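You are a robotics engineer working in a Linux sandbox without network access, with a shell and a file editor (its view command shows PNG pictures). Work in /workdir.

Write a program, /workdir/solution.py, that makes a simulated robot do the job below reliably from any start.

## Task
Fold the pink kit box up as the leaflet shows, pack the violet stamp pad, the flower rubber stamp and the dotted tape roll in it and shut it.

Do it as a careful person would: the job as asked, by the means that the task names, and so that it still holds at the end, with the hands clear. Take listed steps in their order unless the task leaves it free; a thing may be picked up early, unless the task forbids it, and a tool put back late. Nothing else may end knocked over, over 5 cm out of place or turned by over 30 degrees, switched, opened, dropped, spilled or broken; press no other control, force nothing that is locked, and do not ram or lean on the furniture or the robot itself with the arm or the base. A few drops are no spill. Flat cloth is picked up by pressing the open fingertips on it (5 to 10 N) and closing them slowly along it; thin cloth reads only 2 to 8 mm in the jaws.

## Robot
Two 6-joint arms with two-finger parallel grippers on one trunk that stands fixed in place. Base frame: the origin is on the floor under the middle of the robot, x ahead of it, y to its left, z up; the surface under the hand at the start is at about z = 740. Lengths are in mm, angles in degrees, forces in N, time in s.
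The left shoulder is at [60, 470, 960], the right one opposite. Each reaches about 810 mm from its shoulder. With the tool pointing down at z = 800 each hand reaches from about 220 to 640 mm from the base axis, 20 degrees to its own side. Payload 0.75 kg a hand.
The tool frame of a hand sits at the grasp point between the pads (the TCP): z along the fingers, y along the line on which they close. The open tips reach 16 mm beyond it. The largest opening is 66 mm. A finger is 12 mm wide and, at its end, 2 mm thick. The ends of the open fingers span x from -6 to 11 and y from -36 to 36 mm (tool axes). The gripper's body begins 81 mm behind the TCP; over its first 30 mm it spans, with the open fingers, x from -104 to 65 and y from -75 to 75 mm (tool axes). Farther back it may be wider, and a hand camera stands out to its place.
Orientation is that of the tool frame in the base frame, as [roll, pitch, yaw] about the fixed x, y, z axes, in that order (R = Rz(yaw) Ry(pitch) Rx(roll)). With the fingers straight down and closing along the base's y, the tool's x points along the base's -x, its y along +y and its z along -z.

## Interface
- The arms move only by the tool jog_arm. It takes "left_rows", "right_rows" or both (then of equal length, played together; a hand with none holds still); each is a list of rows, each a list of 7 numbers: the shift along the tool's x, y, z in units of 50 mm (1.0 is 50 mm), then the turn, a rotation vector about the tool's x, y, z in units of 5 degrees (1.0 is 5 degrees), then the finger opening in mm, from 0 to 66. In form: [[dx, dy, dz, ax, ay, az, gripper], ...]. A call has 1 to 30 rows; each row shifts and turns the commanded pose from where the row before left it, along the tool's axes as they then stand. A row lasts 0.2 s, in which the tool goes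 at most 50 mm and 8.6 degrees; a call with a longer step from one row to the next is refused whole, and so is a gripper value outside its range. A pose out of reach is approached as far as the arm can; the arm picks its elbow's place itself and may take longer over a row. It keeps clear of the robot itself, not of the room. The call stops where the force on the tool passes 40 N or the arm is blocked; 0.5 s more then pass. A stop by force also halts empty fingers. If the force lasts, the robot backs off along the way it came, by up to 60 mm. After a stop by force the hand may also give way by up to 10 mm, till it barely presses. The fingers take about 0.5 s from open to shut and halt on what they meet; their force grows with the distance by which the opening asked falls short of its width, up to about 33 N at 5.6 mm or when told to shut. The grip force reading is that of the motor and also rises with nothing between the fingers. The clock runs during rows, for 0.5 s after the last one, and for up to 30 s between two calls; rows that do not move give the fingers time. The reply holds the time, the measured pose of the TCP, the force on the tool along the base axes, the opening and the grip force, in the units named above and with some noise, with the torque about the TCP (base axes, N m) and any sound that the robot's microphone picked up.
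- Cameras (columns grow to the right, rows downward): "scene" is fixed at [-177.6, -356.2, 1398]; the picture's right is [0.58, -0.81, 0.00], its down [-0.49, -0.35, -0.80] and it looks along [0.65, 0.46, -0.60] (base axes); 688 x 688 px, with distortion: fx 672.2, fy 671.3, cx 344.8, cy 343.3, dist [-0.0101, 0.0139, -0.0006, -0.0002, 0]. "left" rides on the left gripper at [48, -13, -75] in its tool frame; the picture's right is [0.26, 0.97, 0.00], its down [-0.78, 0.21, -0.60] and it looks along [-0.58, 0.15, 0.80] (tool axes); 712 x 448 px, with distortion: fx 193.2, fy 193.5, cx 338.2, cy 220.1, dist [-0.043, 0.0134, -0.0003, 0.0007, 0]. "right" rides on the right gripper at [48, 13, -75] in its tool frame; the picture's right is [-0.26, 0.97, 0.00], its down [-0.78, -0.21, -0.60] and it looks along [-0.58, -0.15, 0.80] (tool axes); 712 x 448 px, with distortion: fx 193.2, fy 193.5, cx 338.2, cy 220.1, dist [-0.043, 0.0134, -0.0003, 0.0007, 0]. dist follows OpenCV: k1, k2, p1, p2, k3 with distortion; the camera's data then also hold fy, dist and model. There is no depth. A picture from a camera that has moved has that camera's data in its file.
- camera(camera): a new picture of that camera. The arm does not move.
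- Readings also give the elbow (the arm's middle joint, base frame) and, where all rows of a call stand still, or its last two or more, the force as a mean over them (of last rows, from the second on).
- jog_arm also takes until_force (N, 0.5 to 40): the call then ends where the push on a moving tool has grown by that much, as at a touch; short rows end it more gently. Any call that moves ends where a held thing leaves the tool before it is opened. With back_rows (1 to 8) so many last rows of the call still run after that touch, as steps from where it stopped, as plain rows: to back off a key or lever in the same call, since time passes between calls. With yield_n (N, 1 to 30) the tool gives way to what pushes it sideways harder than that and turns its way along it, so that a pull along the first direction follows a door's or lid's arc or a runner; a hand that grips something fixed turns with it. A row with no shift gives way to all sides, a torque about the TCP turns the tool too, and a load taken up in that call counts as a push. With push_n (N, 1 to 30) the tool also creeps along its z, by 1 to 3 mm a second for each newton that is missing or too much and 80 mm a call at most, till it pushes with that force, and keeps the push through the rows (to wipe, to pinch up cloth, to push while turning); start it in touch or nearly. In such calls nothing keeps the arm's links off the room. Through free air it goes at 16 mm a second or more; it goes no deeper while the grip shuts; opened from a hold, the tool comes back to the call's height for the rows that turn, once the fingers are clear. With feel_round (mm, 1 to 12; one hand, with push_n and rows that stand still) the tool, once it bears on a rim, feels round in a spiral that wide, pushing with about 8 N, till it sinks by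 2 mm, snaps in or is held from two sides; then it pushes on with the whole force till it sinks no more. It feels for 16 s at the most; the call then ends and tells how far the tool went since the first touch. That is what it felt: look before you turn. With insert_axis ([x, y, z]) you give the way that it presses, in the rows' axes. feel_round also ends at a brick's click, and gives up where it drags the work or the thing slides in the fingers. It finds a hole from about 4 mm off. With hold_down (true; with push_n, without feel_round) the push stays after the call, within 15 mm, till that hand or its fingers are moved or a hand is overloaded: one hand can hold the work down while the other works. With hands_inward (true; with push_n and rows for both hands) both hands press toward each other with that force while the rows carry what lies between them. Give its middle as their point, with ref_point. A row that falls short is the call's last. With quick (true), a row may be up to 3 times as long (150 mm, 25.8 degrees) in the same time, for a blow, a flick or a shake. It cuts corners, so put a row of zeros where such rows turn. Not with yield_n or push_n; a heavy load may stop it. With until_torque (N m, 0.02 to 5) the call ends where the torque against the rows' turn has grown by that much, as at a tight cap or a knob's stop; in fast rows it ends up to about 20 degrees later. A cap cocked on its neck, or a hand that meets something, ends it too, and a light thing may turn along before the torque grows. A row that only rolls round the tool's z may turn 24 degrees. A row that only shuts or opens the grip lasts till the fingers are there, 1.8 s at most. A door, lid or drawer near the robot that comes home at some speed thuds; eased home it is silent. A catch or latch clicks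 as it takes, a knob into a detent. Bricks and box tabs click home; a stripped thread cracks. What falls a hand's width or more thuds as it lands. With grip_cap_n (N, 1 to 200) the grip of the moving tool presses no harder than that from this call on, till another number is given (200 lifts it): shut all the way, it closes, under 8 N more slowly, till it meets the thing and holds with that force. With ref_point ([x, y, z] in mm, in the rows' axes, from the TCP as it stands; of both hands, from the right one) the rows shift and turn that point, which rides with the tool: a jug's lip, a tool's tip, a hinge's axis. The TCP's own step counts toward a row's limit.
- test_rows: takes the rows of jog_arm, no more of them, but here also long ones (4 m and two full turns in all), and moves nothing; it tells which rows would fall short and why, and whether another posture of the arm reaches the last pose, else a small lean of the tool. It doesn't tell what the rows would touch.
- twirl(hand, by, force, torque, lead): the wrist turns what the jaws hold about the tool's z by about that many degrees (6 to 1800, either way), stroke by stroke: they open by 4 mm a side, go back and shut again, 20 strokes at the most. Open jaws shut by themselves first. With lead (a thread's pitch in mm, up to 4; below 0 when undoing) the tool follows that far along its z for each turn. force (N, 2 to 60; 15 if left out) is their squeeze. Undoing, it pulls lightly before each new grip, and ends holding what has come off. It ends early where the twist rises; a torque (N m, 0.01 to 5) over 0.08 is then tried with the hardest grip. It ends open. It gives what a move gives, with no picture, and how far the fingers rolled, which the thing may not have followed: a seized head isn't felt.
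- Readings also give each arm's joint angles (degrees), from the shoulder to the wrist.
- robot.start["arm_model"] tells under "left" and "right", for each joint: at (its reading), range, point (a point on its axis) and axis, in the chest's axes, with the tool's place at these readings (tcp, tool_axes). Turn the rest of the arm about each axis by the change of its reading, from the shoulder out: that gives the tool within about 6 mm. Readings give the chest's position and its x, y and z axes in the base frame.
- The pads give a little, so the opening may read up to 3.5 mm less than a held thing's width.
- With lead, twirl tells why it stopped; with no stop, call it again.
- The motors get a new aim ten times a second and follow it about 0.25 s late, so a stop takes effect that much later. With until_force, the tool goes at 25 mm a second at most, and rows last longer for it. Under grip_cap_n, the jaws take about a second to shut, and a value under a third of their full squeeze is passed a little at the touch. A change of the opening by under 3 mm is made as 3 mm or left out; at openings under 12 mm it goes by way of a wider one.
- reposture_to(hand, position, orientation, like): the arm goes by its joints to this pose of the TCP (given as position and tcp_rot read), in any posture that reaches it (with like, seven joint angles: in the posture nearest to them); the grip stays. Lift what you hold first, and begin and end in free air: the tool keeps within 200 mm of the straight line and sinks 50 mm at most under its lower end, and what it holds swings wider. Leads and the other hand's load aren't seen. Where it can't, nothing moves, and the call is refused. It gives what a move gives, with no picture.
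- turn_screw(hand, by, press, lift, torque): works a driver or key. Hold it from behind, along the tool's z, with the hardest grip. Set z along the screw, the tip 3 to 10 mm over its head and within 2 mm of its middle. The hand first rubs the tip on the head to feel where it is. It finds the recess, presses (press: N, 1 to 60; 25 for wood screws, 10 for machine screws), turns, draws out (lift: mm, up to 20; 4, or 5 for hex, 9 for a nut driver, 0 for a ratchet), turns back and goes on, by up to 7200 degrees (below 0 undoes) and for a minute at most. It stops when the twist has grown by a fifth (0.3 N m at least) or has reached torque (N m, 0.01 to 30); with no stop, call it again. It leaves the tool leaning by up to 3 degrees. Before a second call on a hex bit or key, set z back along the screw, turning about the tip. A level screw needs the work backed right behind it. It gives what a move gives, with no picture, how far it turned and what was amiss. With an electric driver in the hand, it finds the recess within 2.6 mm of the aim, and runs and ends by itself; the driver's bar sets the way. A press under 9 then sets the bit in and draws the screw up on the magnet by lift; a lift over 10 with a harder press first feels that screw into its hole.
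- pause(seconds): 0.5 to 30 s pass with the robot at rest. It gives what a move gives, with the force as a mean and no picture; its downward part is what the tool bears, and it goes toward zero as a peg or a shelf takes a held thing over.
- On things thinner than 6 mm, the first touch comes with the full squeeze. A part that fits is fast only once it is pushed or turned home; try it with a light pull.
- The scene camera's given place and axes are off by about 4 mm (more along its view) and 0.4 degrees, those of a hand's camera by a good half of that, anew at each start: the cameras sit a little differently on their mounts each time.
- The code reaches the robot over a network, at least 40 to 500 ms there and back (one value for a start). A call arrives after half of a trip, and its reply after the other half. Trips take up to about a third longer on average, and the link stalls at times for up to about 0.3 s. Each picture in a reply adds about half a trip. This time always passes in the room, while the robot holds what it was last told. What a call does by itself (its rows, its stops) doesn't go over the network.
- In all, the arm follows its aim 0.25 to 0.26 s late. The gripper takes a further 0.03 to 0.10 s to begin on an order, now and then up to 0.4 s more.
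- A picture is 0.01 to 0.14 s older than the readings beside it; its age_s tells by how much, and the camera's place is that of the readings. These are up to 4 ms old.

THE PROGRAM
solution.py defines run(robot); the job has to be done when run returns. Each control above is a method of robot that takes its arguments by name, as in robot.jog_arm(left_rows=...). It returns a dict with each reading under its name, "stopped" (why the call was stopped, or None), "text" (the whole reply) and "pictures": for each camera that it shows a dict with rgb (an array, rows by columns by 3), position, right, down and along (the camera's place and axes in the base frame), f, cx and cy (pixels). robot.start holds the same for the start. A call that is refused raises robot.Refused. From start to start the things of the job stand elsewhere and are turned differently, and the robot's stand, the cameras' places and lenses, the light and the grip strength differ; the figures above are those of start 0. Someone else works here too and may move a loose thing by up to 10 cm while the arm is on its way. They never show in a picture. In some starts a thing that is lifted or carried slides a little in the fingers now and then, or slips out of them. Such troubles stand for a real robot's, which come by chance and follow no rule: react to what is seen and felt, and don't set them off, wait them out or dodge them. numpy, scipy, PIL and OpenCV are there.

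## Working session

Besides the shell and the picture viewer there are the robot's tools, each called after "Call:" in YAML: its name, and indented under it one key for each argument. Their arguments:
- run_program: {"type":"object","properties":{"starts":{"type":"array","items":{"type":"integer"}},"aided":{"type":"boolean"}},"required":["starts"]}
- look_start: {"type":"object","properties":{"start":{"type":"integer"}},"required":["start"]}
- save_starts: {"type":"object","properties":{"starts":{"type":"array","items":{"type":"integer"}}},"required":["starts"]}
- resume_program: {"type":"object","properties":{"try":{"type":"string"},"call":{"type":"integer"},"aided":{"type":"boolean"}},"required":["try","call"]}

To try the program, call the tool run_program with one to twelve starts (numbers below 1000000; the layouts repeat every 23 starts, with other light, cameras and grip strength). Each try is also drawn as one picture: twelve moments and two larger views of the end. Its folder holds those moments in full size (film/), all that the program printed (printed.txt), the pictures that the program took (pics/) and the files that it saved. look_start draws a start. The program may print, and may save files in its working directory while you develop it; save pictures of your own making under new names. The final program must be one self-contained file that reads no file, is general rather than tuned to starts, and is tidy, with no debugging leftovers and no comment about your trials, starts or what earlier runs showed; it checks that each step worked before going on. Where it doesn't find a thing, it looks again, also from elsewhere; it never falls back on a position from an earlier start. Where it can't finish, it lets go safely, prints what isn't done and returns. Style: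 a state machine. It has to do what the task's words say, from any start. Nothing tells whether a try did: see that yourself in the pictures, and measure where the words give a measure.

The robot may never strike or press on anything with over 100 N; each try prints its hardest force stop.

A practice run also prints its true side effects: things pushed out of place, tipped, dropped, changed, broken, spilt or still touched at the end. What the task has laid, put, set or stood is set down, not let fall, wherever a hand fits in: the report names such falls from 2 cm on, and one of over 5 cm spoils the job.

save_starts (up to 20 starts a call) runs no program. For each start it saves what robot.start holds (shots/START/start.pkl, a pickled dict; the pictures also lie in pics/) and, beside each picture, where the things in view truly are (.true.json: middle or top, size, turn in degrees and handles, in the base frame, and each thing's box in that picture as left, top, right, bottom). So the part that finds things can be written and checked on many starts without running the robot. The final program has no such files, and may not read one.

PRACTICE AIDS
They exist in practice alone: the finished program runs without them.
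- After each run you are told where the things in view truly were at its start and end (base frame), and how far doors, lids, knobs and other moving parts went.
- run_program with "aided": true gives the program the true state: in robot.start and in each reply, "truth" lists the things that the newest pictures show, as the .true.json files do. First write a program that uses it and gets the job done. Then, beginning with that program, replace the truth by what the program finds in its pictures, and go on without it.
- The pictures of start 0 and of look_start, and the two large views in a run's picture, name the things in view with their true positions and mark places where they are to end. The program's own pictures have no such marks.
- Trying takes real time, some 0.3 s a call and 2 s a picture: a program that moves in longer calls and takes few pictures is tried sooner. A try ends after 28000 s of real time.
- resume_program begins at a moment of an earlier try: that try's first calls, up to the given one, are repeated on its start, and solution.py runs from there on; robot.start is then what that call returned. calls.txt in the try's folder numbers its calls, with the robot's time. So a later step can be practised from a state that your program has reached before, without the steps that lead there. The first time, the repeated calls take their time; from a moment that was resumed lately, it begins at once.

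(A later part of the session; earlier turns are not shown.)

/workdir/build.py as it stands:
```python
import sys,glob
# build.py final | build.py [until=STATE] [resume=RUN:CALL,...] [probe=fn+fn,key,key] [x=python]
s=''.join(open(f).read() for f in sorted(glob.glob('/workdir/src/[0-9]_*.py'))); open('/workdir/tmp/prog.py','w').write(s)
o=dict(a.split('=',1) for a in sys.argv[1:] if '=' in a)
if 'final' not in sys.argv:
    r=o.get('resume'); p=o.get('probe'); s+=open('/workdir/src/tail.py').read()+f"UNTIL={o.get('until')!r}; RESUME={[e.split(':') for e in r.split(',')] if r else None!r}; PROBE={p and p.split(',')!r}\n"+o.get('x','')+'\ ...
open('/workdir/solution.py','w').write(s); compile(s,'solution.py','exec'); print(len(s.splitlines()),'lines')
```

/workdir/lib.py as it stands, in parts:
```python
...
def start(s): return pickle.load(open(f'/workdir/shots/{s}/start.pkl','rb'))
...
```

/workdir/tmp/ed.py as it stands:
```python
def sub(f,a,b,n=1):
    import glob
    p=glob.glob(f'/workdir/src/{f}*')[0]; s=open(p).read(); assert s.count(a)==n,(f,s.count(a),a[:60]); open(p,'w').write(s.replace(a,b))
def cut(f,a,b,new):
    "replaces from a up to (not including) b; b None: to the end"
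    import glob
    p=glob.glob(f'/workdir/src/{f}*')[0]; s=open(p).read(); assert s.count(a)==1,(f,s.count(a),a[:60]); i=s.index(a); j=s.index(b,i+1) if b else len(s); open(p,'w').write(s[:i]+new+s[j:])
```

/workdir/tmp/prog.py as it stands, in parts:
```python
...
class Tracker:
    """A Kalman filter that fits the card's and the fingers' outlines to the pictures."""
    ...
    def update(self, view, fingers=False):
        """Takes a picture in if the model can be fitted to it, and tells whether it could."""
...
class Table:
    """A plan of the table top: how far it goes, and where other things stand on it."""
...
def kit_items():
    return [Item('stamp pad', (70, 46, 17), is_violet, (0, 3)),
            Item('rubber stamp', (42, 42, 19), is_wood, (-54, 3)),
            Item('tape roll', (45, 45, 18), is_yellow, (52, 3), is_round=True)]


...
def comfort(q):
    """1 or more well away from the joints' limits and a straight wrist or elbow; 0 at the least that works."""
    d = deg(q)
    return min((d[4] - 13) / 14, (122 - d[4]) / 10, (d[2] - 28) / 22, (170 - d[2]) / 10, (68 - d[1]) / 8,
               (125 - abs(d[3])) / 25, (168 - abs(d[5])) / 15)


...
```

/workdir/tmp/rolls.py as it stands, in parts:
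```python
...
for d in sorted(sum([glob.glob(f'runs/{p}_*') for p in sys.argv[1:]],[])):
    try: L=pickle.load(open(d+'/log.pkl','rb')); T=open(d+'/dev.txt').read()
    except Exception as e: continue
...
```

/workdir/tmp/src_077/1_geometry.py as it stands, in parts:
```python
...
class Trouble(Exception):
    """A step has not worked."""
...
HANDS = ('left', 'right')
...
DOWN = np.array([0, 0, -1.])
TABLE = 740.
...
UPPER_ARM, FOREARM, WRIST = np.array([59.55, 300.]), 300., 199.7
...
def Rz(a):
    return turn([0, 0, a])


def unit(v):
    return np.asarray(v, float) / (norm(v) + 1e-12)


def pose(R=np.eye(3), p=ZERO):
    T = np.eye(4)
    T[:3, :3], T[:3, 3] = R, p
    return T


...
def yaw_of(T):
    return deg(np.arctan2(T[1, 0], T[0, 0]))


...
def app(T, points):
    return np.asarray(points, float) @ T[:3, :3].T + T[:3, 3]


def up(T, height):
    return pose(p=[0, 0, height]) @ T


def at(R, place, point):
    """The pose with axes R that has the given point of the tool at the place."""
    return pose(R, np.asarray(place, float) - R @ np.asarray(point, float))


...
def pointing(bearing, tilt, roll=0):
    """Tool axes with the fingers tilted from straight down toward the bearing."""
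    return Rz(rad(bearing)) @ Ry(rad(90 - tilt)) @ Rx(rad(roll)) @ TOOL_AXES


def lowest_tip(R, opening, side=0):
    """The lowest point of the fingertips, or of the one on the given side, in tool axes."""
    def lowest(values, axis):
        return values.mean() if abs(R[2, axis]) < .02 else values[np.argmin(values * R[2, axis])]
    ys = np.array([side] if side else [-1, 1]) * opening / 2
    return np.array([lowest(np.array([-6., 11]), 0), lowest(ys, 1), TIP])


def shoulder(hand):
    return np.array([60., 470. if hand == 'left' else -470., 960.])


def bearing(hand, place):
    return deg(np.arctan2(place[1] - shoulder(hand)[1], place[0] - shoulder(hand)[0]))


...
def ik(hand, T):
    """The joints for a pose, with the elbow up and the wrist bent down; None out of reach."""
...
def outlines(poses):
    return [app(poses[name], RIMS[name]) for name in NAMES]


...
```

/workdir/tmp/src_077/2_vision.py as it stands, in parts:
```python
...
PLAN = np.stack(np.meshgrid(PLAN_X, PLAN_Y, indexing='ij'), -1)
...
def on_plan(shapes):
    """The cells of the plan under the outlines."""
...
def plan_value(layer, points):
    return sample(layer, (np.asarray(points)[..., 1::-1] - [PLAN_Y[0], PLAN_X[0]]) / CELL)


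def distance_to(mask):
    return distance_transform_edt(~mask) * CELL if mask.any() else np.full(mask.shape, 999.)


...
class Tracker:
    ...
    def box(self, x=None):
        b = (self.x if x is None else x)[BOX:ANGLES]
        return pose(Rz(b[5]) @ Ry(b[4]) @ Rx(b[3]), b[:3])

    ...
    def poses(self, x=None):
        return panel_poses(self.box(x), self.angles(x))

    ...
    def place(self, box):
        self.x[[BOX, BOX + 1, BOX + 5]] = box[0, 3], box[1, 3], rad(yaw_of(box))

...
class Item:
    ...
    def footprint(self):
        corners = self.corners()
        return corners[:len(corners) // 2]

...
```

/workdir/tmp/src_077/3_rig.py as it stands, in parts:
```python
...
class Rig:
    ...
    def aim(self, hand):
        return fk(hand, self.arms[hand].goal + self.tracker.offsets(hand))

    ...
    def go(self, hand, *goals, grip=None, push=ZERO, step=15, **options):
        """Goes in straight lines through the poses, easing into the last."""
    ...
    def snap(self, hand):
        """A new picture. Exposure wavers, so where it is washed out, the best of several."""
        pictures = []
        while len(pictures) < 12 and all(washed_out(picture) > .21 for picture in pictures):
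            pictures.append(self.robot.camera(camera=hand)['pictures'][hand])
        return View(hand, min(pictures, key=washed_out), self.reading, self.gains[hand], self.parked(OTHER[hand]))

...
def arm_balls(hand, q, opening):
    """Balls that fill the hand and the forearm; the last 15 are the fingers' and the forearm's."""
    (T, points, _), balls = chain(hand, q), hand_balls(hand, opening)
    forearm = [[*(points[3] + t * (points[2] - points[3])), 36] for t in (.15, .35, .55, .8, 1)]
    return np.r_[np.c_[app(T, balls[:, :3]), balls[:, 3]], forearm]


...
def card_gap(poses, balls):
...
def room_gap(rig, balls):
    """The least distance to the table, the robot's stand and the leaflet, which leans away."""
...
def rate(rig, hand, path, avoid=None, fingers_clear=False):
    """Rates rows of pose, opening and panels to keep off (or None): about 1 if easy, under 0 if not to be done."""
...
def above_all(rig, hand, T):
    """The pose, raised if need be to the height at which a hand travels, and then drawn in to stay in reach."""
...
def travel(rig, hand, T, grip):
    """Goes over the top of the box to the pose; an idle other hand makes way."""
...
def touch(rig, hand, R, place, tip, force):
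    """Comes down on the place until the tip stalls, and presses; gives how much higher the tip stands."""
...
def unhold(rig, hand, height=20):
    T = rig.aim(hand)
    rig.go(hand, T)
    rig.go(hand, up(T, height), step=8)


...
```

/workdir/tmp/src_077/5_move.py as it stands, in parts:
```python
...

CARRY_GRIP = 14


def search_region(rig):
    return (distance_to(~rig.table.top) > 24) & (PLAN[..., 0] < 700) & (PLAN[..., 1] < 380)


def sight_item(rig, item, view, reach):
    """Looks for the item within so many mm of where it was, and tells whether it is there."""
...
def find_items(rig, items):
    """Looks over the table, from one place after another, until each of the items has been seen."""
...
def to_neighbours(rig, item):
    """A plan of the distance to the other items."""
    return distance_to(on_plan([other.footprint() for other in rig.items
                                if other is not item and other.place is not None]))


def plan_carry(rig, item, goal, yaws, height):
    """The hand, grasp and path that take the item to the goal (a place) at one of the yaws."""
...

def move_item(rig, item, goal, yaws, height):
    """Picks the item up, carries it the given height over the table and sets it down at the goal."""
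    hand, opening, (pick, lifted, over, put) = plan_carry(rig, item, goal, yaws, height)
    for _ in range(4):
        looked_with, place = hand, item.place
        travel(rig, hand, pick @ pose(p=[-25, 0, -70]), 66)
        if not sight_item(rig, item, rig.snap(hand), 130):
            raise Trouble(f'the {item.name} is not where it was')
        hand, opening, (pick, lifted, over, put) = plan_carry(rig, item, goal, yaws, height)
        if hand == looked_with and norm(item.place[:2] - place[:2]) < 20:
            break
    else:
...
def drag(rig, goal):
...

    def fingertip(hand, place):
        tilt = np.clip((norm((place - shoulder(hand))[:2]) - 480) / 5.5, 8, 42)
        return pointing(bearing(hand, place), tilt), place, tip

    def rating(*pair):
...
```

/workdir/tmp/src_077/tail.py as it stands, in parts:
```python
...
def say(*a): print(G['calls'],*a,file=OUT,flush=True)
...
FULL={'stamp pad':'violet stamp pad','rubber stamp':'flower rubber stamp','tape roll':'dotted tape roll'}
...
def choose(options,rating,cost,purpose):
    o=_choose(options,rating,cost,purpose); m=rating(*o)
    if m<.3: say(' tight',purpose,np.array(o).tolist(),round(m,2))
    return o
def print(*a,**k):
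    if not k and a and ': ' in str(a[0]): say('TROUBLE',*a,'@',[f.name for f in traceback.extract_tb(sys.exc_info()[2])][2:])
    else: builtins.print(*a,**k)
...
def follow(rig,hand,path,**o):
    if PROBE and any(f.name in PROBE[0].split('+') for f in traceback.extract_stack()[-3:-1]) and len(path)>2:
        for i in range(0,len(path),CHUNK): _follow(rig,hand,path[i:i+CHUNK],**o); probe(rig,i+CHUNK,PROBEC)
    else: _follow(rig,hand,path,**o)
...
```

```bash
cd /workdir && python3 build.py final >/dev/null && ls runs/076_start58/*.pkl | head -30; ls -d runs/07[0-6]_*; cat > tmp/reach.py <<'E'
import prog, pickle, sys
from prog import *
from multiprocessing import Pool
class R(Rig):
    def __init__(s): pass
def load(f):
    d=pickle.load(open(f,'rb')); rig=R(); rig.tracker=Tracker(); rig.tracker.__dict__.update(d['tracker']); rig.table=Table.__new__(Table); rig.table.__dict__.update(d['table']); rig.items=kit_items(); rig.reading=d['reading']
    return rig,d
E
python3 - <<'E'
import pickle,glob
for f in sorted(glob.glob('/workdir/runs/07[0-6]_*/m*.pkl')):
    d=pickle.load(open(f,'rb'))
    if d['state']=='pack the items': print(f,int(f.split('start')[1].split('/')[0])%23,[None if p is None else p.round().tolist() for p,s in d['items']])
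E
```

```text
runs/076_start58/log.pkl
runs/076_start58/m0.pkl
runs/076_start58/m101.pkl
runs/076_start58/m1182.pkl
runs/076_start58/m1569.pkl
runs/076_start58/m166.pkl
runs/076_start58/m255.pkl
runs/076_start58/m281.pkl
runs/076_start58/m309.pkl
runs/076_start58/m364.pkl
runs/076_start58/m38.pkl
runs/076_start58/m392.pkl
runs/076_start58/m774.pkl
runs/070_start108
runs/071_start108
runs/072_start108
runs/073_start108
runs/074_start108
runs/075_start108
runs/076_start40
runs/076_start41
runs/076_start42
runs/076_start44
runs/076_start45
runs/076_start54
runs/076_start55
runs/076_start56
runs/076_start58
runs/076_start60
/workdir/runs/075_start108/m686.pkl 16 [[519.0, -306.0, 47.0], [585.0, -371.0, 182.0], [559.0, -139.0, 0.0]]
/workdir/runs/076_start40/m684.pkl 17 [[527.0, -346.0, 45.0], [538.0, -240.0, 180.0], [603.0, -391.0, 0.0]]
/workdir/runs/076_start41/m665.pkl 18 [[589.0, -169.0, 213.0], [530.0, -310.0, 133.0], [602.0, -266.0, 0.0]]
/workdir/runs/076_start42/m698.pkl 19 [[529.0, -291.0, 130.0], [474.0, -368.0, 183.0], [587.0, -372.0, 0.0]]
/workdir/runs/076_start44/m677.pkl 21 [[554.0, -294.0, 90.0], [578.0, -400.0, 179.0], [488.0, -375.0, 0.0]]
/workdir/runs/076_start44/m714.pkl 21 [[395.0, -78.0, 89.0], [578.0, -398.0, 180.0], [493.0, -374.0, 0.0]]
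/workdir/runs/076_start45/m701.pkl 22 [[572.0, -305.0, 179.0], [554.0, -86.0, 100.0], [566.0, -225.0, 0.0]]
/workdir/runs/076_start45/m737.pkl 22 [[396.0, -77.0, 89.0], [557.0, -83.0, 103.0], [566.0, -225.0, 0.0]]
/workdir/runs/076_start54/m693.pkl 8 [[595.0, -347.0, 181.0], [496.0, -314.0, 155.0], [560.0, -232.0, 0.0]]
/workdir/runs/076_start55/m712.pkl 9 [[526.0, -320.0, 179.0], [538.0, -228.0, 89.0], [622.0, -342.0, 0.0]]
/workdir/runs/076_start56/m690.pkl 10 [[609.0, -328.0, 135.0], [501.0, -335.0, 45.0], [535.0, -255.0, 0.0]]
/workdir/runs/076_start60/m678.pkl 14 [[524.0, -325.0, 179.0], [552.0, -237.0, 179.0], [521.0, -409.0, 0.0]]
```

```bash
cd /workdir/tmp && cat > reach1.py <<'E'
from reach import *
F=sys.argv[1]
XS=range(240,740,40); YS=range(-480,41,40)
def one(a):
    k,x,y=a; rig,d=load(F); item=rig.items[k]; n=0; tot=0
    for yaw in ([0] if k==2 else [0,22,45,67] if k==1 else [0,45,90,135]):
        item.place=np.array([x,y,yaw],float); box=rig.tracker.box()
        fp=item.footprint()[:,:2]
        if plan_value(distance_to(on_plan(outlines(rig.tracker.poses()))),fp).min()<3 or plan_value(rig.table.to_leaflet,fp).min()<3 or plan_value(distance_to(~rig.table.top),fp).min()<1: continue
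        tot+=1
        yaws=(90,270) if item.size[0]>50 else (0,180)
        try: plan_carry(rig,item,app(box,[*item.slot,0]),[yaw_of(box)+w for w in yaws],68); n+=1
        except Trouble: pass
    return ' .' if not tot else ' #' if n==tot else ' -' if n==0 else ' %d'%n
if __name__=='__main__':
  P=Pool(4)
  rig,d=load(F); print(rig.tracker.box()[:2,3],rig.table.edge)
  M=[np.array(P.map(one,[(k,x,y) for x in XS for y in YS])).reshape(len(XS),-1) for k in range(3)]
  print('y',list(YS))
  for i,x in enumerate(XS): print(x,*[''.join(m[i])+'  |' for m in M])
E
nproc; time python3 reach1.py /workdir/runs/076_start45/m701.pkl
```

```text
2
[390.96754486 -74.87710898] 308.0
y [-480, -440, -400, -360, -320, -280, -240, -200, -160, -120, -80, -40, 0, 40]
240  . . . . . . . . . . . . . .  |  . . . . . . . . . . . . . .  |  . . . . . . . . . . . . . .  |
280  . . . . . . . . . . . . . .  |  . . . . . . . . . . . . . .  |  . . . . . . . . . . . . . .  |
320  . . . . . . . . . . . . . .  |  . . . . . . . . . . . . . .  |  . . . . . . . . . . . . . .  |
360  . . . . # # # # . . . . . .  |  . . . . # # # # . . . . . .  |  . . . . # # # # . . . . . .  |
400  . . . . # # # # . . . . . .  |  . . . . # # # # . . . . . .  |  . . . . # # # # . . . . . .  |
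440  . . . . # # # # . . . . . .  |  . . . . # # # # . . . . . .  |  . . . . # # # # . . . . . .  |
480  . . . . # # # # # . . . . .  |  . . . . # # # # . . . . . .  |  . . . . # # # # . . . . . .  |
520  . . . . # # # # # - # # - -  |  . . . . # # # # # # 3 3 1 -  |  . . . . # # # # # # # # # #  |
560  . . . . # # # # # 3 3 2 1 -  |  . . . . # # # # # # # # 1 -  |  . . . . # # # # # # # # # -  |
600  . . . . # # # # 3 2 2 1 - -  |  . . . . # # # # # # # 1 - -  |  . . . . # # # # # # # # - -  |
640  . . . . # # 2 2 2 1 - - - -  |  . . . . # # # # # 2 - - - .  |  . . . . # # # # # # - - - .  |
680  . . . . # 2 2 2 - - - - - .  |  . . . . # # 3 3 - - - - - .  |  . . . . # # # # - - - - - .  |
720  . . . . # 1 - - - - - - - .  |  . . . . 2 2 - - - - - - - .  |  . . . . # # - - - - - - - .  |
real	0m35.123s
user	1m6.543s
sys	0m1.439s
```

```bash
cd /workdir && grep -H "TROUBLE.*\(stamp\|roll\|pad\)" runs/0[5-7]*/dev.txt | sed -e 's/ @ .*//' -e 's#runs/##;s#/dev.txt##' | head -40; grep -H "stamp\|roll" runs/06[6-9]*/printed.txt runs/077*/printed.txt | sort | uniq -c | sed 's#runs/##;s#/printed.txt##' | head -30; python3 - <<'E'
import json,glob
rows={}
for d in glob.glob('/workdir/shots/*'):
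    s=int(d.split('/')[-1]); 
    for f in glob.glob(d+'/pics/*.true.json'):
        t=json.load(open(f)); t=t if isinstance(t,list) else t.get('things',t)
        for e in t:
            c=e.get('centre',e.get('top'))
            if c and 640<c[0]<860 and -600<c[1]<400 and c[2]>700 and 'kit box' not in e['name']: rows.setdefault(s%23,{})[e['name']]=[int(x) for x in c]
for k in sorted(rows): print(k,rows[k])
E
```

```text
053_start3:510 TROUBLE fold the front: the box is not as it was
053_start3:519 TROUBLE fold the front: the box is not as it was
053_start3:528 TROUBLE fold the front: the box is not as it was
053_start3:537 TROUBLE fold the front: the box is not as it was
053_start5:64 TROUBLE place the blank: a finger came down on the rubber stamp
055_start11:67 TROUBLE place the blank: a finger came down on the rubber stamp
055_start15:470 TROUBLE fold the front: the box is not where it was
055_start16:774 TROUBLE pack the items: the tape roll is not in the fingers
055_start8:52 TROUBLE place the blank: the stamp pad is not in the fingers
056_start6:458 TROUBLE fold the front: a move was stopped
056_start6:668 TROUBLE fold the front: the inner wall is blocked
056_start6:885 TROUBLE fold the front: the inner wall is blocked
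056_start6:928 TROUBLE fold the front: the inner wall is blocked
057_start6:487 TROUBLE fold the front: the inner wall is blocked
057_start6:614 TROUBLE fold the front: a move was stopped
059_start10:748 TROUBLE pack the items: the stamp pad is not in the fingers
059_start8:757 TROUBLE pack the items: the tape roll is not in the fingers
060_start46:65 TROUBLE place the blank: the rubber stamp is not in the fingers
060_start48:718 TROUBLE pack the items: the stamp pad is not in the fingers
060_start51:61 TROUBLE place the blank: the rubber stamp is not where it was
060_start52:50 TROUBLE place the blank: the stamp pad is not in the fingers
060_start53:698 TROUBLE pack the items: the stamp pad is not in the fingers
060_start53:710 TROUBLE pack the items: there is no way to carry the stamp pad
060_start53:721 TROUBLE pack the items: there is no way to carry the stamp pad
064_start63:55 TROUBLE place the blank: the stamp pad is not in the fingers
064_start63:73 TROUBLE place the blank: the stamp pad is not in the fingers
064_start63:87 TROUBLE place the blank: the stamp pad is not in the fingers
064_start64:331 TROUBLE fold the right front ear: there is no way to carry the stamp pad
064_start65:745 TROUBLE pack the items: the stamp pad is not in the fingers
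064_start67:754 TROUBLE pack the items: the rubber stamp is not in the fingers
064_start68:506 TROUBLE fold the front: the box is not where it was
064_start68:556 TROUBLE fold the front: the box is not where it was
064_start68:603 TROUBLE fold the front: the inner wall is blocked
064_start69:49 TROUBLE place the blank: the stamp pad is not in the fingers
065_start1007:47 TROUBLE place the blank: the rubber stamp is not in the fingers
065_start1011:771 TROUBLE pack the items: the rubber stamp is not in the fingers
065_start1011:789 TROUBLE pack the items: the rubber stamp is not in the fingers
065_start68:911 TROUBLE pack the items: the tape roll is not where it was
065_start68:932 TROUBLE pack the items: the tape roll is not where it was
065_start68:961 TROUBLE pack the items: the tape roll is not where it was
      1 077_start113:place the blank: the rubber stamp is not in the fingers
      1 077_start115:place the blank: the rubber stamp is not in the fingers
      1 077_start116:pack the items: the rubber stamp is not in the fingers
      6 077_start116:pack the items: there is no way to carry the rubber stamp
      1 077_start121:pack the items: the tape roll is not in the fingers
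```

```bash
cd /workdir/tmp && cat > tm.py <<'E'
from reach import *
import glob
ims=[]
for d in sorted(glob.glob('/workdir/runs/076_*')):
    f=sorted(glob.glob(d+'/m*.pkl'),key=lambda s:int(s.split('/m')[-1][:-4]))[1]
    rig,_=load(f); t=rig.table
    im=np.zeros(t.top.shape+(3,),np.uint8); im[t.top]=(90,140,90); im[search_region(rig)]=(120,200,120); im[t.taken]=(0,0,200); im[t.to_leaflet<1]=(255,255,255)
    im=im[::-1,::-1].copy(); cv2.putText(im,d[-2:],(4,14),0,.5,(0,255,255)); ims.append(cv2.copyMakeBorder(im,2,2,2,2,0,value=(60,60,60)))
ims+= [ims[0]*0]*2
v=np.vstack([np.hstack(ims[i:i+3]) for i in range(0,12,3)]); print(v.shape); cv2.imwrite('v.png',v)
E
python3 tm.py
```

```text
(676, 912, 3)
```

View /workdir/tmp/v.png

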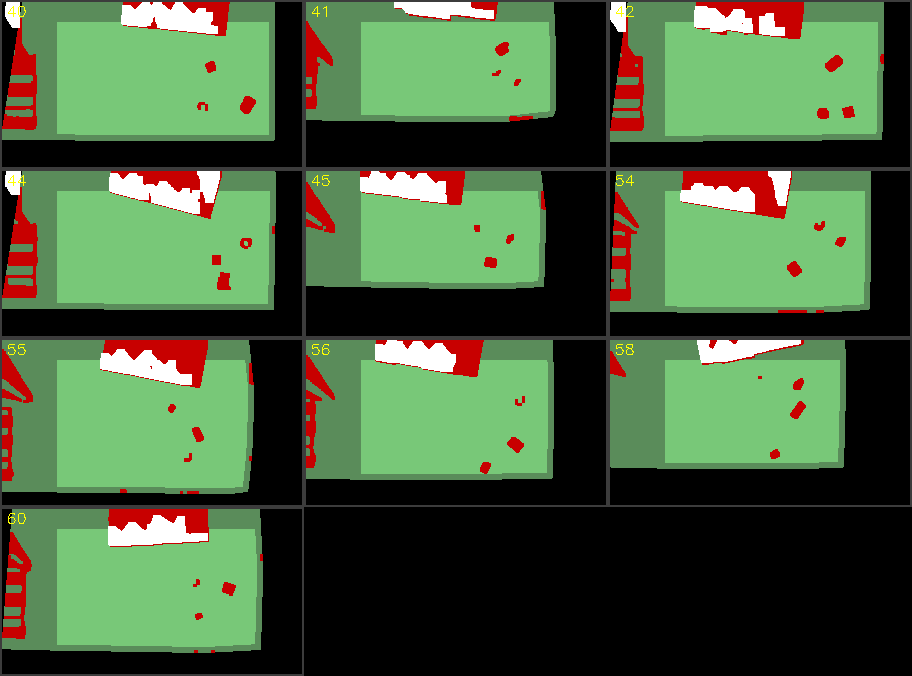

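```bash
cd /workdir/tmp && cat > e.py <<'E'
from ed import *
sub('5','(PLAN[..., 0] < 700)','(PLAN[..., 0] < 750)')
sub('5','''CARRY_GRIP = 14
''','''CARRY_GRIP = 14
HANDY = np.array([550, -240, 0])    # a place beside the box where any grasp is easy
''')
sub('5','''def move_item(rig, item, goal, yaws, height):
    """Picks the item up, carries it the given height over the table and sets it down at the goal."""
    hand, opening, (pick, lifted, over, put) = plan_carry(rig, item, goal, yaws, height)
''','''def plan_draw(rig, item):
    """The hand, the contact on the item's top and the shift that slide it toward a handy place."""
    poses, opening = rig.tracker.poses(), item.size[1] - 14
    room = np.minimum(to_neighbours(rig, item), distance_to(on_plan(outlines(poses)) | ~rig.table.top))
    top, shares = app(item.pose(), [0, 0, item.size[2]]), np.linspace(0, 1, 5)

    def drawback(shift):
        free = [plan_value(room, (item.footprint() + t * shift)[:, :2]).min() for t in shares[1:]]
        return norm((top + shift - HANDY)[:2]) - 3 * min(free[-1], 25) - 6 * min(*free, 8)
    shift = min((Rz(rad(course)) @ [length, 0, 0] for course in range(0, 360, 15) for length in (60, 90, 120)),
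                key=drawback)

    def contact(hand, swing, tilt):
        R = pointing(bearing(hand, top) + swing, tilt)
        return R, top, lowest_tip(R, opening)

    def rating(hand, *option):
        T = at(*contact(hand, *option))
        way = [up(T, 40), *[pose(p=t * shift) @ T for t in shares]]
        return rate(rig, hand, [(T, opening, poses) for T in way], fingers_clear=True)
    hand, *option = choose(product(HANDS, (0, -20, 20, -40, 40), (15, 30, 40, 50, 57)), rating,
                           lambda hand, swing, tilt: tilt / 200 + abs(swing) / 200, 'reach the ' + item.name)
    return hand, opening, contact(hand, *option), shift


def draw_in(rig, item):
    """Slides an item that no grasp gets at to a handier place, with the fingertips pressed on its top."""
    hand, _, contact, _ = plan_draw(rig, item)
    travel(rig, hand, at(*contact) @ pose(p=[-25, 0, -70]), 66)
    if not sight_item(rig, item, rig.snap(hand), 130):
        raise Trouble(f'the {item.name} is not where it was')
    hand, opening, contact, shift = plan_draw(rig, item)
    travel(rig, hand, up(at(*contact), 20), opening)
    touch(rig, hand, *contact, DRAW_FORCE)
    rig.go(hand, pose(p=shift) @ rig.aim(hand), push=DRAW_FORCE * (DOWN + .35 * unit(shift)), step=8)
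    unhold(rig, hand)
    item.place = item.place + shift
    find_items(rig, [item])


def prepare_carry(rig, item, *destination):
    """Plans the carry; an item that cannot be grasped where it lies is drawn in first."""
    for _ in range(3):
        try:
            return plan_carry(rig, item, *destination)
        except Trouble:
            draw_in(rig, item)
    return plan_carry(rig, item, *destination)


def move_item(rig, item, goal, yaws, height):
    """Picks the item up, carries it the given height over the table and sets it down at the goal."""
    hand, opening, (pick, lifted, over, put) = prepare_carry(rig, item, goal, yaws, height)
''')
sub('5','''        hand, opening, (pick, lifted, over, put) = plan_carry(rig, item, goal, yaws, height)
        if hand''','''        hand, opening, (pick, lifted, over, put) = prepare_carry(rig, item, goal, yaws, height)
        if hand''')
sub('5','CARRY_GRIP = 14\n','CARRY_GRIP, DRAW_FORCE = 14, 5\n')
E
python3 e.py && cd .. && python3 build.py final && cd tmp && cat > reach2.py <<'E'
from reach import *
F=sys.argv[1]
XS=range(500,761,30); YS=range(-320,101,30)
def one(a):
    k,x,y=a; rig,d=load(F); item=rig.items[k]; worst=-1
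    for yaw in ([0] if k==2 else [0,45] if k==1 else [30,120]):
        item.place=np.array([x,y,yaw],float); box=rig.tracker.box()
        fp=item.footprint()[:,:2]
        if plan_value(distance_to(on_plan(outlines(rig.tracker.poses()))),fp).min()<3 or plan_value(rig.table.to_leaflet,fp).min()<3 or plan_value(distance_to(~rig.table.top),fp).min()<1: continue
        yaws=(90,270) if item.size[0]>50 else (0,180); n=0
        while n<5:
            try: plan_carry(rig,item,app(box,[*item.slot,0]),[yaw_of(box)+w for w in yaws],68); break
            except Trouble:
                try:
                    h,o,c,s=plan_draw(rig,item); T=at(*c)
                    if ik(h,T@pose(p=[-25,0,-70])) is None or ik(h,above_all(rig,h,up(T,20))) is None: n=8; break
                    item.place=item.place+s; n+=1
                except Trouble: n=9
        worst=max(worst,n)
    return ' .' if worst<0 else ' #' if worst==0 else ' -' if worst==9 else ' %d'%worst
if __name__=='__main__':
  P=Pool(2)
  M=[np.array(P.map(one,[(k,x,y) for x in XS for y in YS])).reshape(len(XS),-1) for k in range(3)]
  print('y',list(YS))
  for i,x in enumerate(XS): print(x,*[''.join(m[i])+'  |' for m in M])
E
time python3 reach2.py /workdir/runs/076_start45/m701.pkl; python3 reach2.py /workdir/runs/076_start41/m665.pkl
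```

```text
2089 lines
y [-320, -290, -260, -230, -200, -170, -140, -110, -80, -50, -20, 10, 40, 70, 100]
500  # # # # # 1 . . . . . . . . .  |  # # # # # # . . . . . . . . .  |  # # # # # # . . . . . . . . .  |
530  # # # # # # # # 1 1 2 2 - - -  |  # # # # # # # # # # # 1 - - -  |  # # # # # # # # # # # 1 - - -  |
560  # # # # # # 1 1 1 1 2 1 1 - -  |  # # # # # # # # # # 1 1 1 - -  |  # # # # # # # # # # # 1 1 - -  |
590  # # # # 1 1 1 1 1 1 2 2 - - -  |  # # # # # # # # # 1 1 1 - # -  |  # # # # # # # # # # 1 1 - - -  |
620  # # # 1 1 1 1 1 1 2 2 - - . .  |  # # # # # # # # 1 1 1 - - - -  |  # # # # # # # # # 1 1 - - - -  |
650  # 1 1 1 1 1 1 1 2 2 - . - . .  |  # # # # # # # 1 1 1 - - . . .  |  # # # # # # # # 1 1 - - . . .  |
680  # 1 1 1 1 1 1 2 - - - . . . .  |  # # # # # 1 1 1 - - - - . . .  |  # # # # # # 1 1 - - - - . . .  |
710  . 1 1 1 1 1 2 - - - - . . . .  |  # # 1 1 1 1 1 - - - - - . . .  |  # # # 1 1 1 1 - - - - - . . .  |
740  . 2 1 2 - - - - - - - - . . .  |  1 1 1 1 1 - - - - - - - . . .  |  1 1 1 1 - - - - - - - - . . .  |
y [-320, -290, -260, -230, -200, -170, -140, -110, -80, -50, -20, 10, 40, 70, 100]
500  # # # # # 1 . . . . . . . . .  |  # # # # # # . . . . . . . . .  |  # # # # # # . . . . . . . . .  |
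530  # # # # # # . . . . . . . . .  |  # # # # # # # # 1 1 1 1 - - -  |  # # # # # # # # # # # # - - -  |
560  # # # # # # 1 1 1 1 2 2 2 - -  |  # # # # # # # # # # 1 1 1 - -  |  # # # # # # # # # # # 1 1 - -  |
590  # # # # # 1 1 1 1 1 2 2 - - -  |  # # # # # # # # # 1 1 1 - - -  |  # # # # # # # # # # 1 1 - - -  |
620  # # # 1 1 1 1 1 1 2 2 - - - -  |  # # # # # # # # 1 1 1 - - - -  |  # # # # # # # # # 1 1 - - - -  |
650  1 1 1 1 1 1 1 1 2 2 - - - - -  |  # # # # # # # 1 1 1 - - - - -  |  # # # # # # # # 1 1 - - - - -  |
680  1 1 1 1 1 1 1 . . . - - . . .  |  # # # # # 1 1 1 1 - - - - - -  |  # # # # # # 1 1 - - - - - - -  |
710  1 1 1 1 1 . 2 - . . . . . . .  |  # # 1 1 1 . . . . . . . . . .  |  # # # 1 1 . . . . . . . . . .  |
740  2 2 1 2 - - - . . . . . . . .  |  1 1 1 1 1 . . . . . . . . . .  |  1 1 1 1 1 . . . . . . . . . .  |
real	0m56.311s
user	1m42.416s
sys	0m0.823s
```

```bash
cd /workdir/tmp && cat > reach3.py <<'E'
from reach import *
rig,d=load('/workdir/runs/076_start45/m701.pkl'); poses=rig.tracker.poses()
print(WRIST,UPPER_ARM)
for x,y in (680,-80),(650,-20),(590,40),(530,40):
  top=np.array([x,y,TABLE+19]); print(x,y)
  for hand in HANDS:
   for swing in (0,-20,20):
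    s=''
    for tilt in 30,40,50,57,65:
        R=pointing(bearing(hand,top)+swing,tilt); T=at(R,top,lowest_tip(R,28)); o=[]
        for TT in T,up(T,40):
            q=ik(hand,TT)
            if q is None: o.append('x'); continue
            b=arm_balls(hand,q,28); o.append('e%d w%d r%d c%d'%(deg(q[2]),deg(q[4]),room_gap(rig,b),card_gap(poses,b)))
        s+=f' | {tilt}: '+o[0]+(' X' if o[1]=='x' else '')
    if 'e' in s: print('  ',hand,swing,s)
E
python3 reach3.py
```

```text
199.7 [ 59.55 300.  ]
680 -80
   right 0  | 30: x X | 40: e23 w41 r41 c90 | 50: e47 w16 r36 c76 | 57: e55 w3 r23 c65 | 65: e60 w10 r7 c51
   right -20  | 30: x X | 40: x X | 50: e39 w30 r36 c72 | 57: e47 w23 r23 c60 | 65: e53 w24 r7 c35
   right 20  | 30: x X | 40: x X | 50: e39 w30 r36 c83 | 57: e47 w23 r23 c74 | 65: e53 w24 r7 c66
650 -20
   left 0  | 30: x X | 40: x X | 50: x X | 57: e32 w15 r20 c-33 | 65: e42 w0 r7 c-34
   left -20  | 30: x X | 40: x X | 50: x X | 57: x | 65: e28 w25 r2 c12
   left 20  | 30: x X | 40: x X | 50: x X | 57: x | 65: e28 w25 r7 c-31
   right 0  | 30: x X | 40: x X | 50: e40 w19 r36 c50 | 57: e50 w5 r23 c37 | 65: e56 w8 r7 c25
   right -20  | 30: x X | 40: x X | 50: e30 w33 r36 c42 | 57: e41 w25 r23 c36 | 65: e48 w24 r7 c23
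   right 20  | 30: x X | 40: x X | 50: e30 w33 r36 c59 | 57: e41 w25 r23 c49 | 65: e48 w24 r7 c40
590 40
   left 0  | 30: e42 w43 r44 c10 | 40: e59 w22 r41 c-4 | 50: e70 w4 r36 c-26 | 57: e75 w7 r23 c-31 | 65: e79 w21 r7 c-20
   left -20  | 30: e36 w49 r44 c5 | 40: e55 w31 r41 c-4 | 50: e65 w21 r36 c-11 | 57: e70 w22 r23 c-7 | 65: e74 w28 r7 c-12
   left 20  | 30: e36 w49 r44 c1 | 40: e55 w31 r41 c-8 | 50: e65 w21 r36 c-29 | 57: e70 w22 r23 c-25 | 65: e74 w28 r7 c-35
   right 0  | 30: x X | 40: e15 w45 r41 c0 | 50: e45 w17 r36 c-10 | 57: e53 w4 r23 c-8 | 65: e59 w9 r7 c-7
   right -20  | 30: x X | 40: x X | 50: e36 w31 r36 c-12 | 57: e45 w24 r23 c-13 | 65: e51 w24 r7 c-13
   right 20  | 30: x X | 40: x X | 50: e36 w31 r36 c16 | 57: e45 w24 r23 c9 | 65: e51 w24 r7 c-4
530 40
   left 0  | 30: e65 w31 r44 c-13 | 40: e77 w13 r41 c-21 | 50: e86 w4 r36 c-29 | 57: e90 w16 r23 c-30 | 65: e93 w29 r7 c-17
   left -20  | 30: e62 w36 r44 c-14 | 40: e74 w23 r41 c-23 | 50: e82 w19 r36 c-27 | 57: e85 w24 r23 c-18 | 65: e88 w34 r7 c-16
   left 20  | 30: e62 w36 r44 c-11 | 40: e74 w23 r41 c-12 | 50: e82 w19 r36 c-11 | 57: e85 w24 r23 c-14 | 65: e88 w34 r7 c-27
   right 0  | 30: e33 w48 r44 c-11 | 40: e54 w25 r41 c-12 | 50: e66 w6 r36 c-10 | 57: e71 w5 r23 c-11 | 65: e75 w18 r7 c-7
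   right -20  | 30: e24 w55 r44 c-13 | 40: e49 w34 r41 c-12 | 50: e61 w22 r36 c-9 | 57: e66 w21 r23 c-11 | 65: e70 w27 r7 c-9
   right 20  | 30: e24 w55 r44 c-5 | 40: e49 w34 r41 c-8 | 50: e61 w22 r36 c-7 | 57: e66 w21 r23 c-8 | 65: e70 w27 r7 c-9
```

```bash
cd /workdir/tmp && cat > e.py <<'E'
from ed import *
cut('5','def plan_draw','def prepare_carry','''def reaching(hand, place, swing=0, lean=0):
    """Tool axes for pressing on a place: the farther off it is, the more the fingers point outward."""
    tilt = np.clip((norm((place - shoulder(hand))[:2]) - 480) / 5.5, 8, 42)
    return pointing(bearing(hand, place) + swing, tilt + lean)


def plan_draw(rig, item):
    """The hand, its opening and the contacts (axes, place, tip) by which it slides the item toward a handy place."""
    poses, opening = rig.tracker.poses(), item.size[1] - 14
    room = np.minimum(to_neighbours(rig, item), distance_to(on_plan(outlines(poses)) | ~rig.table.top))
    top = app(item.pose(), [0, 0, item.size[2]])

    def drawback(shift):
        free = [plan_value(room, (item.footprint() + t * shift)[:, :2]).min() for t in (.25, .5, .75, 1)]
        return norm((top + shift - HANDY)[:2]) - 3 * min(free[-1], 25) - 6 * min(*free, 8)
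    shift = min((Rz(rad(course)) @ [length, 0, 0] for course in range(0, 360, 15) for length in (60, 90, 120)),
                key=drawback)

    def contacts(hand, swing, lean, steps):
        places = np.linspace(top, top + shift, steps)
        axes = [reaching(hand, place, swing, lean) for place in places]
        return [(R, place, lowest_tip(R, opening)) for R, place in zip(axes, places)]

    def rating(hand, *option):
        way = [at(*contact) for contact in contacts(hand, *option, 5)]
        return rate(rig, hand, [(T, opening, poses) for T in (up(way[0], 40), *way)], fingers_clear=True)
    hand, *option = choose(product(HANDS, (0, -20, 20, -35, 35, -50, 50), (0, 6, -6, 12, -12)), rating,
                           lambda hand, swing, lean: abs(lean) / 100 + abs(swing) / 200, 'reach the ' + item.name)
    return hand, opening, contacts(hand, *option, 15)


def draw_in(rig, item):
    """Slides an item that no grasp gets at to a handier place, with the fingertips pressed on its top."""
    hand, _, contacts = plan_draw(rig, item)
    travel(rig, hand, at(*contacts[0]) @ pose(p=[-25, 0, -70]), 66)
    if not sight_item(rig, item, rig.snap(hand), 130):
        raise Trouble(f'the {item.name} is not where it was')
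    hand, opening, contacts = plan_draw(rig, item)
    shift = contacts[-1][1] - contacts[0][1]
    travel(rig, hand, up(at(*contacts[0]), 20), opening)
    height = touch(rig, hand, *contacts[0], DRAW_FORCE)
    rig.follow(hand, [(up(at(*contact), height), opening, DRAW_FORCE * (DOWN + .35 * unit(shift)))
                      for contact in contacts])
    unhold(rig, hand)
    item.place = item.place + shift
    find_items(rig, [item])


''')
sub('5','''    def fingertip(hand, place):
        tilt = np.clip((norm((place - shoulder(hand))[:2]) - 480) / 5.5, 8, 42)
        return pointing(bearing(hand, place), tilt), place, tip
''','''    def fingertip(hand, place):
        return reaching(hand, place), place, tip
''')
E
python3 e.py && cd .. && python3 build.py final && cd tmp && sed -i 's/h,o,c,s=plan_draw(rig,item); T=at(\*c)/h,o,c=plan_draw(rig,item); T=at(*c[0]); s=c[-1][1]-c[0][1]/' reach2.py && python3 reach2.py /workdir/runs/076_start45/m701.pkl; python3 reach2.py /workdir/runs/076_start41/m665.pkl
```

```text
2096 lines
y [-320, -290, -260, -230, -200, -170, -140, -110, -80, -50, -20, 10, 40, 70, 100]
500  # # # # # 1 . . . . . . . . .  |  # # # # # # . . . . . . . . .  |  # # # # # # . . . . . . . . .  |
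530  # # # # # # # # 1 1 2 2 2 - -  |  # # # # # # # # # # # 1 1 - -  |  # # # # # # # # # # # 1 1 - -  |
560  # # # # # # 1 1 1 1 2 1 1 - -  |  # # # # # # # # # # 1 1 1 - -  |  # # # # # # # # # # # 1 1 - -  |
590  # # # # 1 1 1 1 1 1 2 2 - - -  |  # # # # # # # # # 1 1 1 - # 2  |  # # # # # # # # # # 1 1 - - 2  |
620  # # # 1 1 1 1 1 1 2 2 - - . .  |  # # # # # # # # 1 1 1 - - - 2  |  # # # # # # # # # 1 1 - - - 2  |
650  # 1 1 1 1 1 1 1 2 2 - . - . .  |  # # # # # # # 1 1 1 - - . . .  |  # # # # # # # # 1 1 - - . . .  |
680  # 1 1 1 1 1 1 2 - - - . . . .  |  # # # # # 1 1 1 - - - - . . .  |  # # # # # # 1 1 - - - - . . .  |
710  . 1 1 1 1 1 2 - - - - . . . .  |  # # 1 1 1 1 1 - - - - - . . .  |  # # # 1 1 1 1 - - - - - . . .  |
740  . 2 1 2 - - - - - - - - . . .  |  1 1 1 1 - - - - - - - - . . .  |  1 1 1 1 - - - - - - - - . . .  |
y [-320, -290, -260, -230, -200, -170, -140, -110, -80, -50, -20, 10, 40, 70, 100]
500  # # # # # 1 . . . . . . . . .  |  # # # # # # . . . . . . . . .  |  # # # # # # . . . . . . . . .  |
530  # # # # # # . . . . . . . . .  |  # # # # # # # # 1 1 1 1 1 - -  |  # # # # # # # # # # # # 1 - -  |
560  # # # # # # 1 1 1 1 2 2 2 - -  |  # # # # # # # # # # 1 1 1 - -  |  # # # # # # # # # # # 1 1 - -  |
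590  # # # # # 1 1 1 1 1 2 2 - - -  |  # # # # # # # # # 1 1 1 - - -  |  # # # # # # # # # # 1 1 - - -  |
620  # # # 1 1 1 1 1 1 2 2 - - - 2  |  # # # # # # # # 1 1 1 - - - 2  |  # # # # # # # # # 1 1 - - - 2  |
650  1 1 1 1 1 1 1 1 2 2 - - - - -  |  # # # # # # # 1 1 1 - - - - -  |  # # # # # # # # 1 1 - - - - -  |
680  1 1 1 1 1 1 1 . . . - - . . .  |  # # # # # 1 1 1 1 - - - - - -  |  # # # # # # 1 1 1 - - - - - -  |
710  1 1 1 1 1 . 2 - . . . . . . .  |  # # 1 1 1 . . . . . . . . . .  |  # # # 1 1 . . . . . . . . . .  |
740  2 2 1 2 2 - - . . . . . . . .  |  1 1 1 1 1 . . . . . . . . . .  |  1 1 1 1 1 . . . . . . . . . .  |
```

```bash
cd /workdir/tmp && cat > reach3.py <<'E'
from reach import *
rig,d=load('/workdir/runs/076_start45/m701.pkl'); poses=rig.tracker.poses()
for x,y in (680,-80),(650,-20):
  top=np.array([x,y,TABLE+19]); print(x,y)
  for hand in ['right']:
   for swing in (0,-20,20):
    for lean in 6,12:
        R=reaching(hand,top,swing,lean); T=at(R,top,lowest_tip(R,28)); o=[]
        e=top+120*unit(HANDY-top*[1,1,0]); R=reaching(hand,e,swing,lean); E=at(R,e,lowest_tip(R,28))
        for TT in up(T,40),T,E:
            q=ik(hand,TT)
            if q is None: o.append('x'); continue
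            o.append(str(np.int32(deg(q)))+' %.1f'%comfort(q))
        print('  ',hand,swing,lean,*o)
E
python3 reach3.py; python3 -c "
from prog import *
import json
print([n for n in dir() if n.isupper()][:80])"; grep -n "range" ../start0/*.txt ../start0/*.json 2>/dev/null | head -5; sed -n 1,36p ../src/1_geometry.py; sed -n '/^def chain/,/^def read_pose/p' ../src/1_geometry.py
```

```text
680 -80
   right 0 6 [32 62 45  0 23  0] 0.7 [32 67 44  0 20  0] 0.1 [28 48 74  0 25  0] 0.9
   right 0 12 [32 60 53  0 11  0] -0.1 [32 65 52  0  8  0] -0.3 [28 46 80  0 14  0] 0.1
   right -20 6 [ 37  66  37 -32  35  45] 0.2 [ 37  71  35 -35  33  48] -0.4 [ 32  50  71 -23  31  41] 1.3
   right -20 12 [ 37  63  46 -49  27  62] 0.5 [ 37  68  44 -54  25  67] -0.1 [ 33  48  77 -38  23  56] 0.8
   right 20 6 [ 27  66  37  32  35 -45] 0.2 [ 27  71  35  35  33 -48] -0.4 [ 24  50  71  23  31 -41] 1.3
   right 20 12 [ 26  63  46  49  27 -62] 0.5 [ 26  68  44  54  25 -67] -0.1 [ 23  48  77  38  23 -56] 0.8
650 -20
   right 0 6 [37 65 38  0 27  0] 0.3 [37 70 37  0 24  0] -0.3 [32 50 71  0 22  0] 0.7
   right 0 12 [37 62 48  0 14  0] 0.1 [37 67 46  0 11  0] -0.1 [32 49 77  0 12  0] -0.1
   right -20 6 [ 42  71  27 -29  39  40] -0.5 [ 42  76  24 -30  37  42] -1.1 [ 36  52  68 -28  29  45] 1.2
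   right -20 12 [ 42  66  40 -45  29  56] 0.1 [ 42  72  37 -48  27  60] -0.5 [ 37  50  74 -45  23  62] 0.7
   right 20 6 [ 32  71  27  29  39 -40] -0.5 [ 32  76  24  30  37 -42] -1.1 [ 28  52  68  28  29 -45] 1.2
   right 20 12 [ 31  66  40  45  29 -56] 0.1 [ 31  72  37  48  27 -60] -0.5 [ 27  50  74  45  23 -62] 0.7
['ANGLES', 'ARM', 'BACK_EAR', 'BOX', 'CALIBRATION', 'CARD_COLOUR', 'CARRIES', 'CARRY_GRIP', 'CELL', 'DEPTH', 'DOWN', 'DRAG_SPOTS', 'DRAW_FORCE', 'EDGE_NORMAL', 'EDGE_NUMBER', 'EDGE_PANEL', 'EDGE_POINT', 'FINGER_EDGES', 'FLOOR_SPOTS', 'FOREARM', 'FRONT_EAR', 'FULL_GRIP', 'HALF', 'HANDS', 'HANDY', 'HINGES', 'KEEPS', 'LID', 'LID_PARTS', 'LOCKED', 'MIDDLE', 'NAMES', 'OTHER', 'PAD', 'PANELS', 'PARK', 'PLAN', 'PLAN_X', 'PLAN_Y', 'PRY_WAYS', 'RIMS', 'ROLL', 'SHAKE', 'SHUT', 'SIDE', 'SIDES', 'SIZE', 'STATES', 'STATIONS', 'STIFFNESS', 'TAB', 'TABLE', 'TIP', 'TOOL_AXES', 'TRIES', 'UPPER_ARM', 'WALL', 'WING', 'WRIST', 'ZERO']
"""Folds the pink kit box, packs the stamp pad, the stamp and the tape roll in it and shuts it.

A hinged model of the card is tracked with the hand cameras, together with the errors of the arms'
joints. Card springs back, so each panel is bent past its place and then measured. The job is a state
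machine (STATES, at the end): a state checks its own result, and after trouble the hands let go, the
box is found again and the state is tried anew. Lengths are in mm, forces in N, angles in degrees
(joints and the tracker's state in radians).
"""
import re
from collections import Counter
from itertools import product

import cv2
import numpy as np
from numpy import degrees as deg, radians as rad
from numpy.linalg import norm
from scipy.ndimage import distance_transform_edt, map_coordinates
from scipy.spatial.transform import Rotation


class Trouble(Exception):
    """A step has not worked."""


# ---------------------------------------------------------------- poses and arms

HANDS = ('left', 'right')
OTHER = {'left': 'right', 'right': 'left'}
ZERO = np.zeros(3)
DOWN = np.array([0, 0, -1.])
TABLE = 740.
TIP = 16.9                          # from the TCP to the fingertips
PAD = np.array([2.5, 0, TIP])       # the middle of the shut fingertips
UPPER_ARM, FOREARM, WRIST = np.array([59.55, 300.]), 300., 199.7
TOOL_AXES = np.array([[0, 0, 1.], [0, 1, 0], [-1, 0, 0]])

def chain(hand, q):
    """The tool's pose, and a point and the axis of each joint."""
    s = -1 if hand == 'left' else 1
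    start, R0 = shoulder(hand), Rz(s * q[0])
    R1 = R0 @ Ry(q[1])
    elbow, R2 = start + R1 @ [UPPER_ARM[0], 0, UPPER_ARM[1]], R1 @ Ry(q[2] - np.pi / 2)
    wrist, R3 = elbow + R2[:, 0] * FOREARM, R2 @ Rx(s * q[3])
    R4 = R3 @ Ry(q[4])
    T = pose(R4 @ Rx(s * q[5]) @ TOOL_AXES, wrist + R4[:, 0] * WRIST)
    axes = [[0, 0, s], R0[:, 1], R0[:, 1], s * R2[:, 0], R3[:, 1], s * R4[:, 0]]
    return T, np.array([start, start, elbow, wrist, wrist, wrist]), np.array(axes)


def fk(hand, q):
    return chain(hand, q)[0]


def ik(hand, T):
    """The joints for a pose, with the elbow up and the wrist bent down; None out of reach."""
    s = -1 if hand == 'left' else 1
    w = T[:3, 3] - T[:3, 2] * WRIST - shoulder(hand)
    out, upper = np.hypot(w[0], w[1]), norm(UPPER_ARM)
    cosine = (upper ** 2 + w @ w - FOREARM ** 2) / (2 * upper * norm(w))
    if abs(cosine) >= 1:
        return None
    rise = np.arctan2(w[2], out) + np.arccos(cosine)
    dip = np.arctan2(upper * np.sin(rise) - w[2], out - upper * np.cos(rise))
    yaw, lift = np.arctan2(w[1], w[0]), np.arctan2(UPPER_ARM[1], UPPER_ARM[0]) - rise
    M = (Rz(yaw) @ Ry(dip)).T @ T[:3, :3] @ TOOL_AXES.T
    return np.array([s * yaw, lift, dip - lift + np.pi / 2, s * np.arctan2(M[1, 0], -M[2, 0]),
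                     np.arccos(np.clip(M[0, 0], -1, 1)), s * np.arctan2(M[0, 1], M[0, 2])])


def read_pose(reading, hand):
```

```bash
cd /workdir && python3 - <<'E'
import pickle,glob
d=pickle.load(open(glob.glob('/workdir/shots/0/start.pkl')[0],'rb'))
m=d['arm_model']['right']
print([ (j['range']) for j in (m['joints'] if 'joints' in m else m)])
E
```

```text
Traceback (most recent call last):
  File "<stdin>", line 4, in <module>
TypeError: string indices must be integers, not 'str'
```

```bash
cd /workdir && python3 - <<'E'
import pickle,glob
d=pickle.load(open(glob.glob('/workdir/shots/0/start.pkl')[0],'rb'))
print(str(d['arm_model']['right'])[:1200])
E
```

```text
{'at': [51.32, 13.82, 0.0, 74.47, 0.06, 92.94, 50.99], 'range': [[-175.0, 175.0], [-104.0, 70.0], [0.0, 0.0], [2.0, 178.0], [-175.0, 175.0], [-105.0, 126.0], [-175.0, 175.0]], 'point': [[60.0, -470.0, -48.1], [60.0, -470.0, 0.0], [60.0, -470.0, 0.0], [140.9, -368.9, 277.1], [265.9, -212.9, 283.1], [328.3, -134.8, 286.1], [326.8, -136.5, 181.3]], 'axis': [[0.0, 0.0, 1.0], [-0.7807, 0.6249, 0.0], [0.0, 0.0, 0.0], [-0.7807, 0.6249, 0.0], [0.6247, 0.7803, 0.0299], [-0.7807, 0.6249, 0.0011], [-0.0143, -0.016, -0.9998]], 'slides': [False, False, False, False, False, False, False], 'tcp': [325.6, -138.0, 86.4], 'tool_axes': [[-0.9999, -0.0049, 0.0135], [-0.0051, 0.9999, -0.0159], [-0.0135, -0.016, -0.9998]]}
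```

```bash
cd /workdir && cat > tmp/x1.py <<'E'
def trial(rig):
    find_items(rig,rig.items)
    for item in sorted(rig.items,key=lambda i:-i.place[0]):
        find_items(rig,[item]); a=item.place.copy(); t0=G['truth'].get(FULL[item.name]); h,o,c=plan_draw(rig,item)
        draw_in(rig,item); t=G['truth'].get(FULL[item.name])
        say('DRAW',item.name,h,np.round(a),t0 and t0['centre'],'goal',np.round(c[-1][1]),'now',np.round(item.place),t and (t['centre'],t['tilt']))
STATES={'survey':STATES['survey'],'trial':(trial,)}
E
python3 build.py "x=$(cat tmp/x1.py)"
```

```text
2222 lines
```

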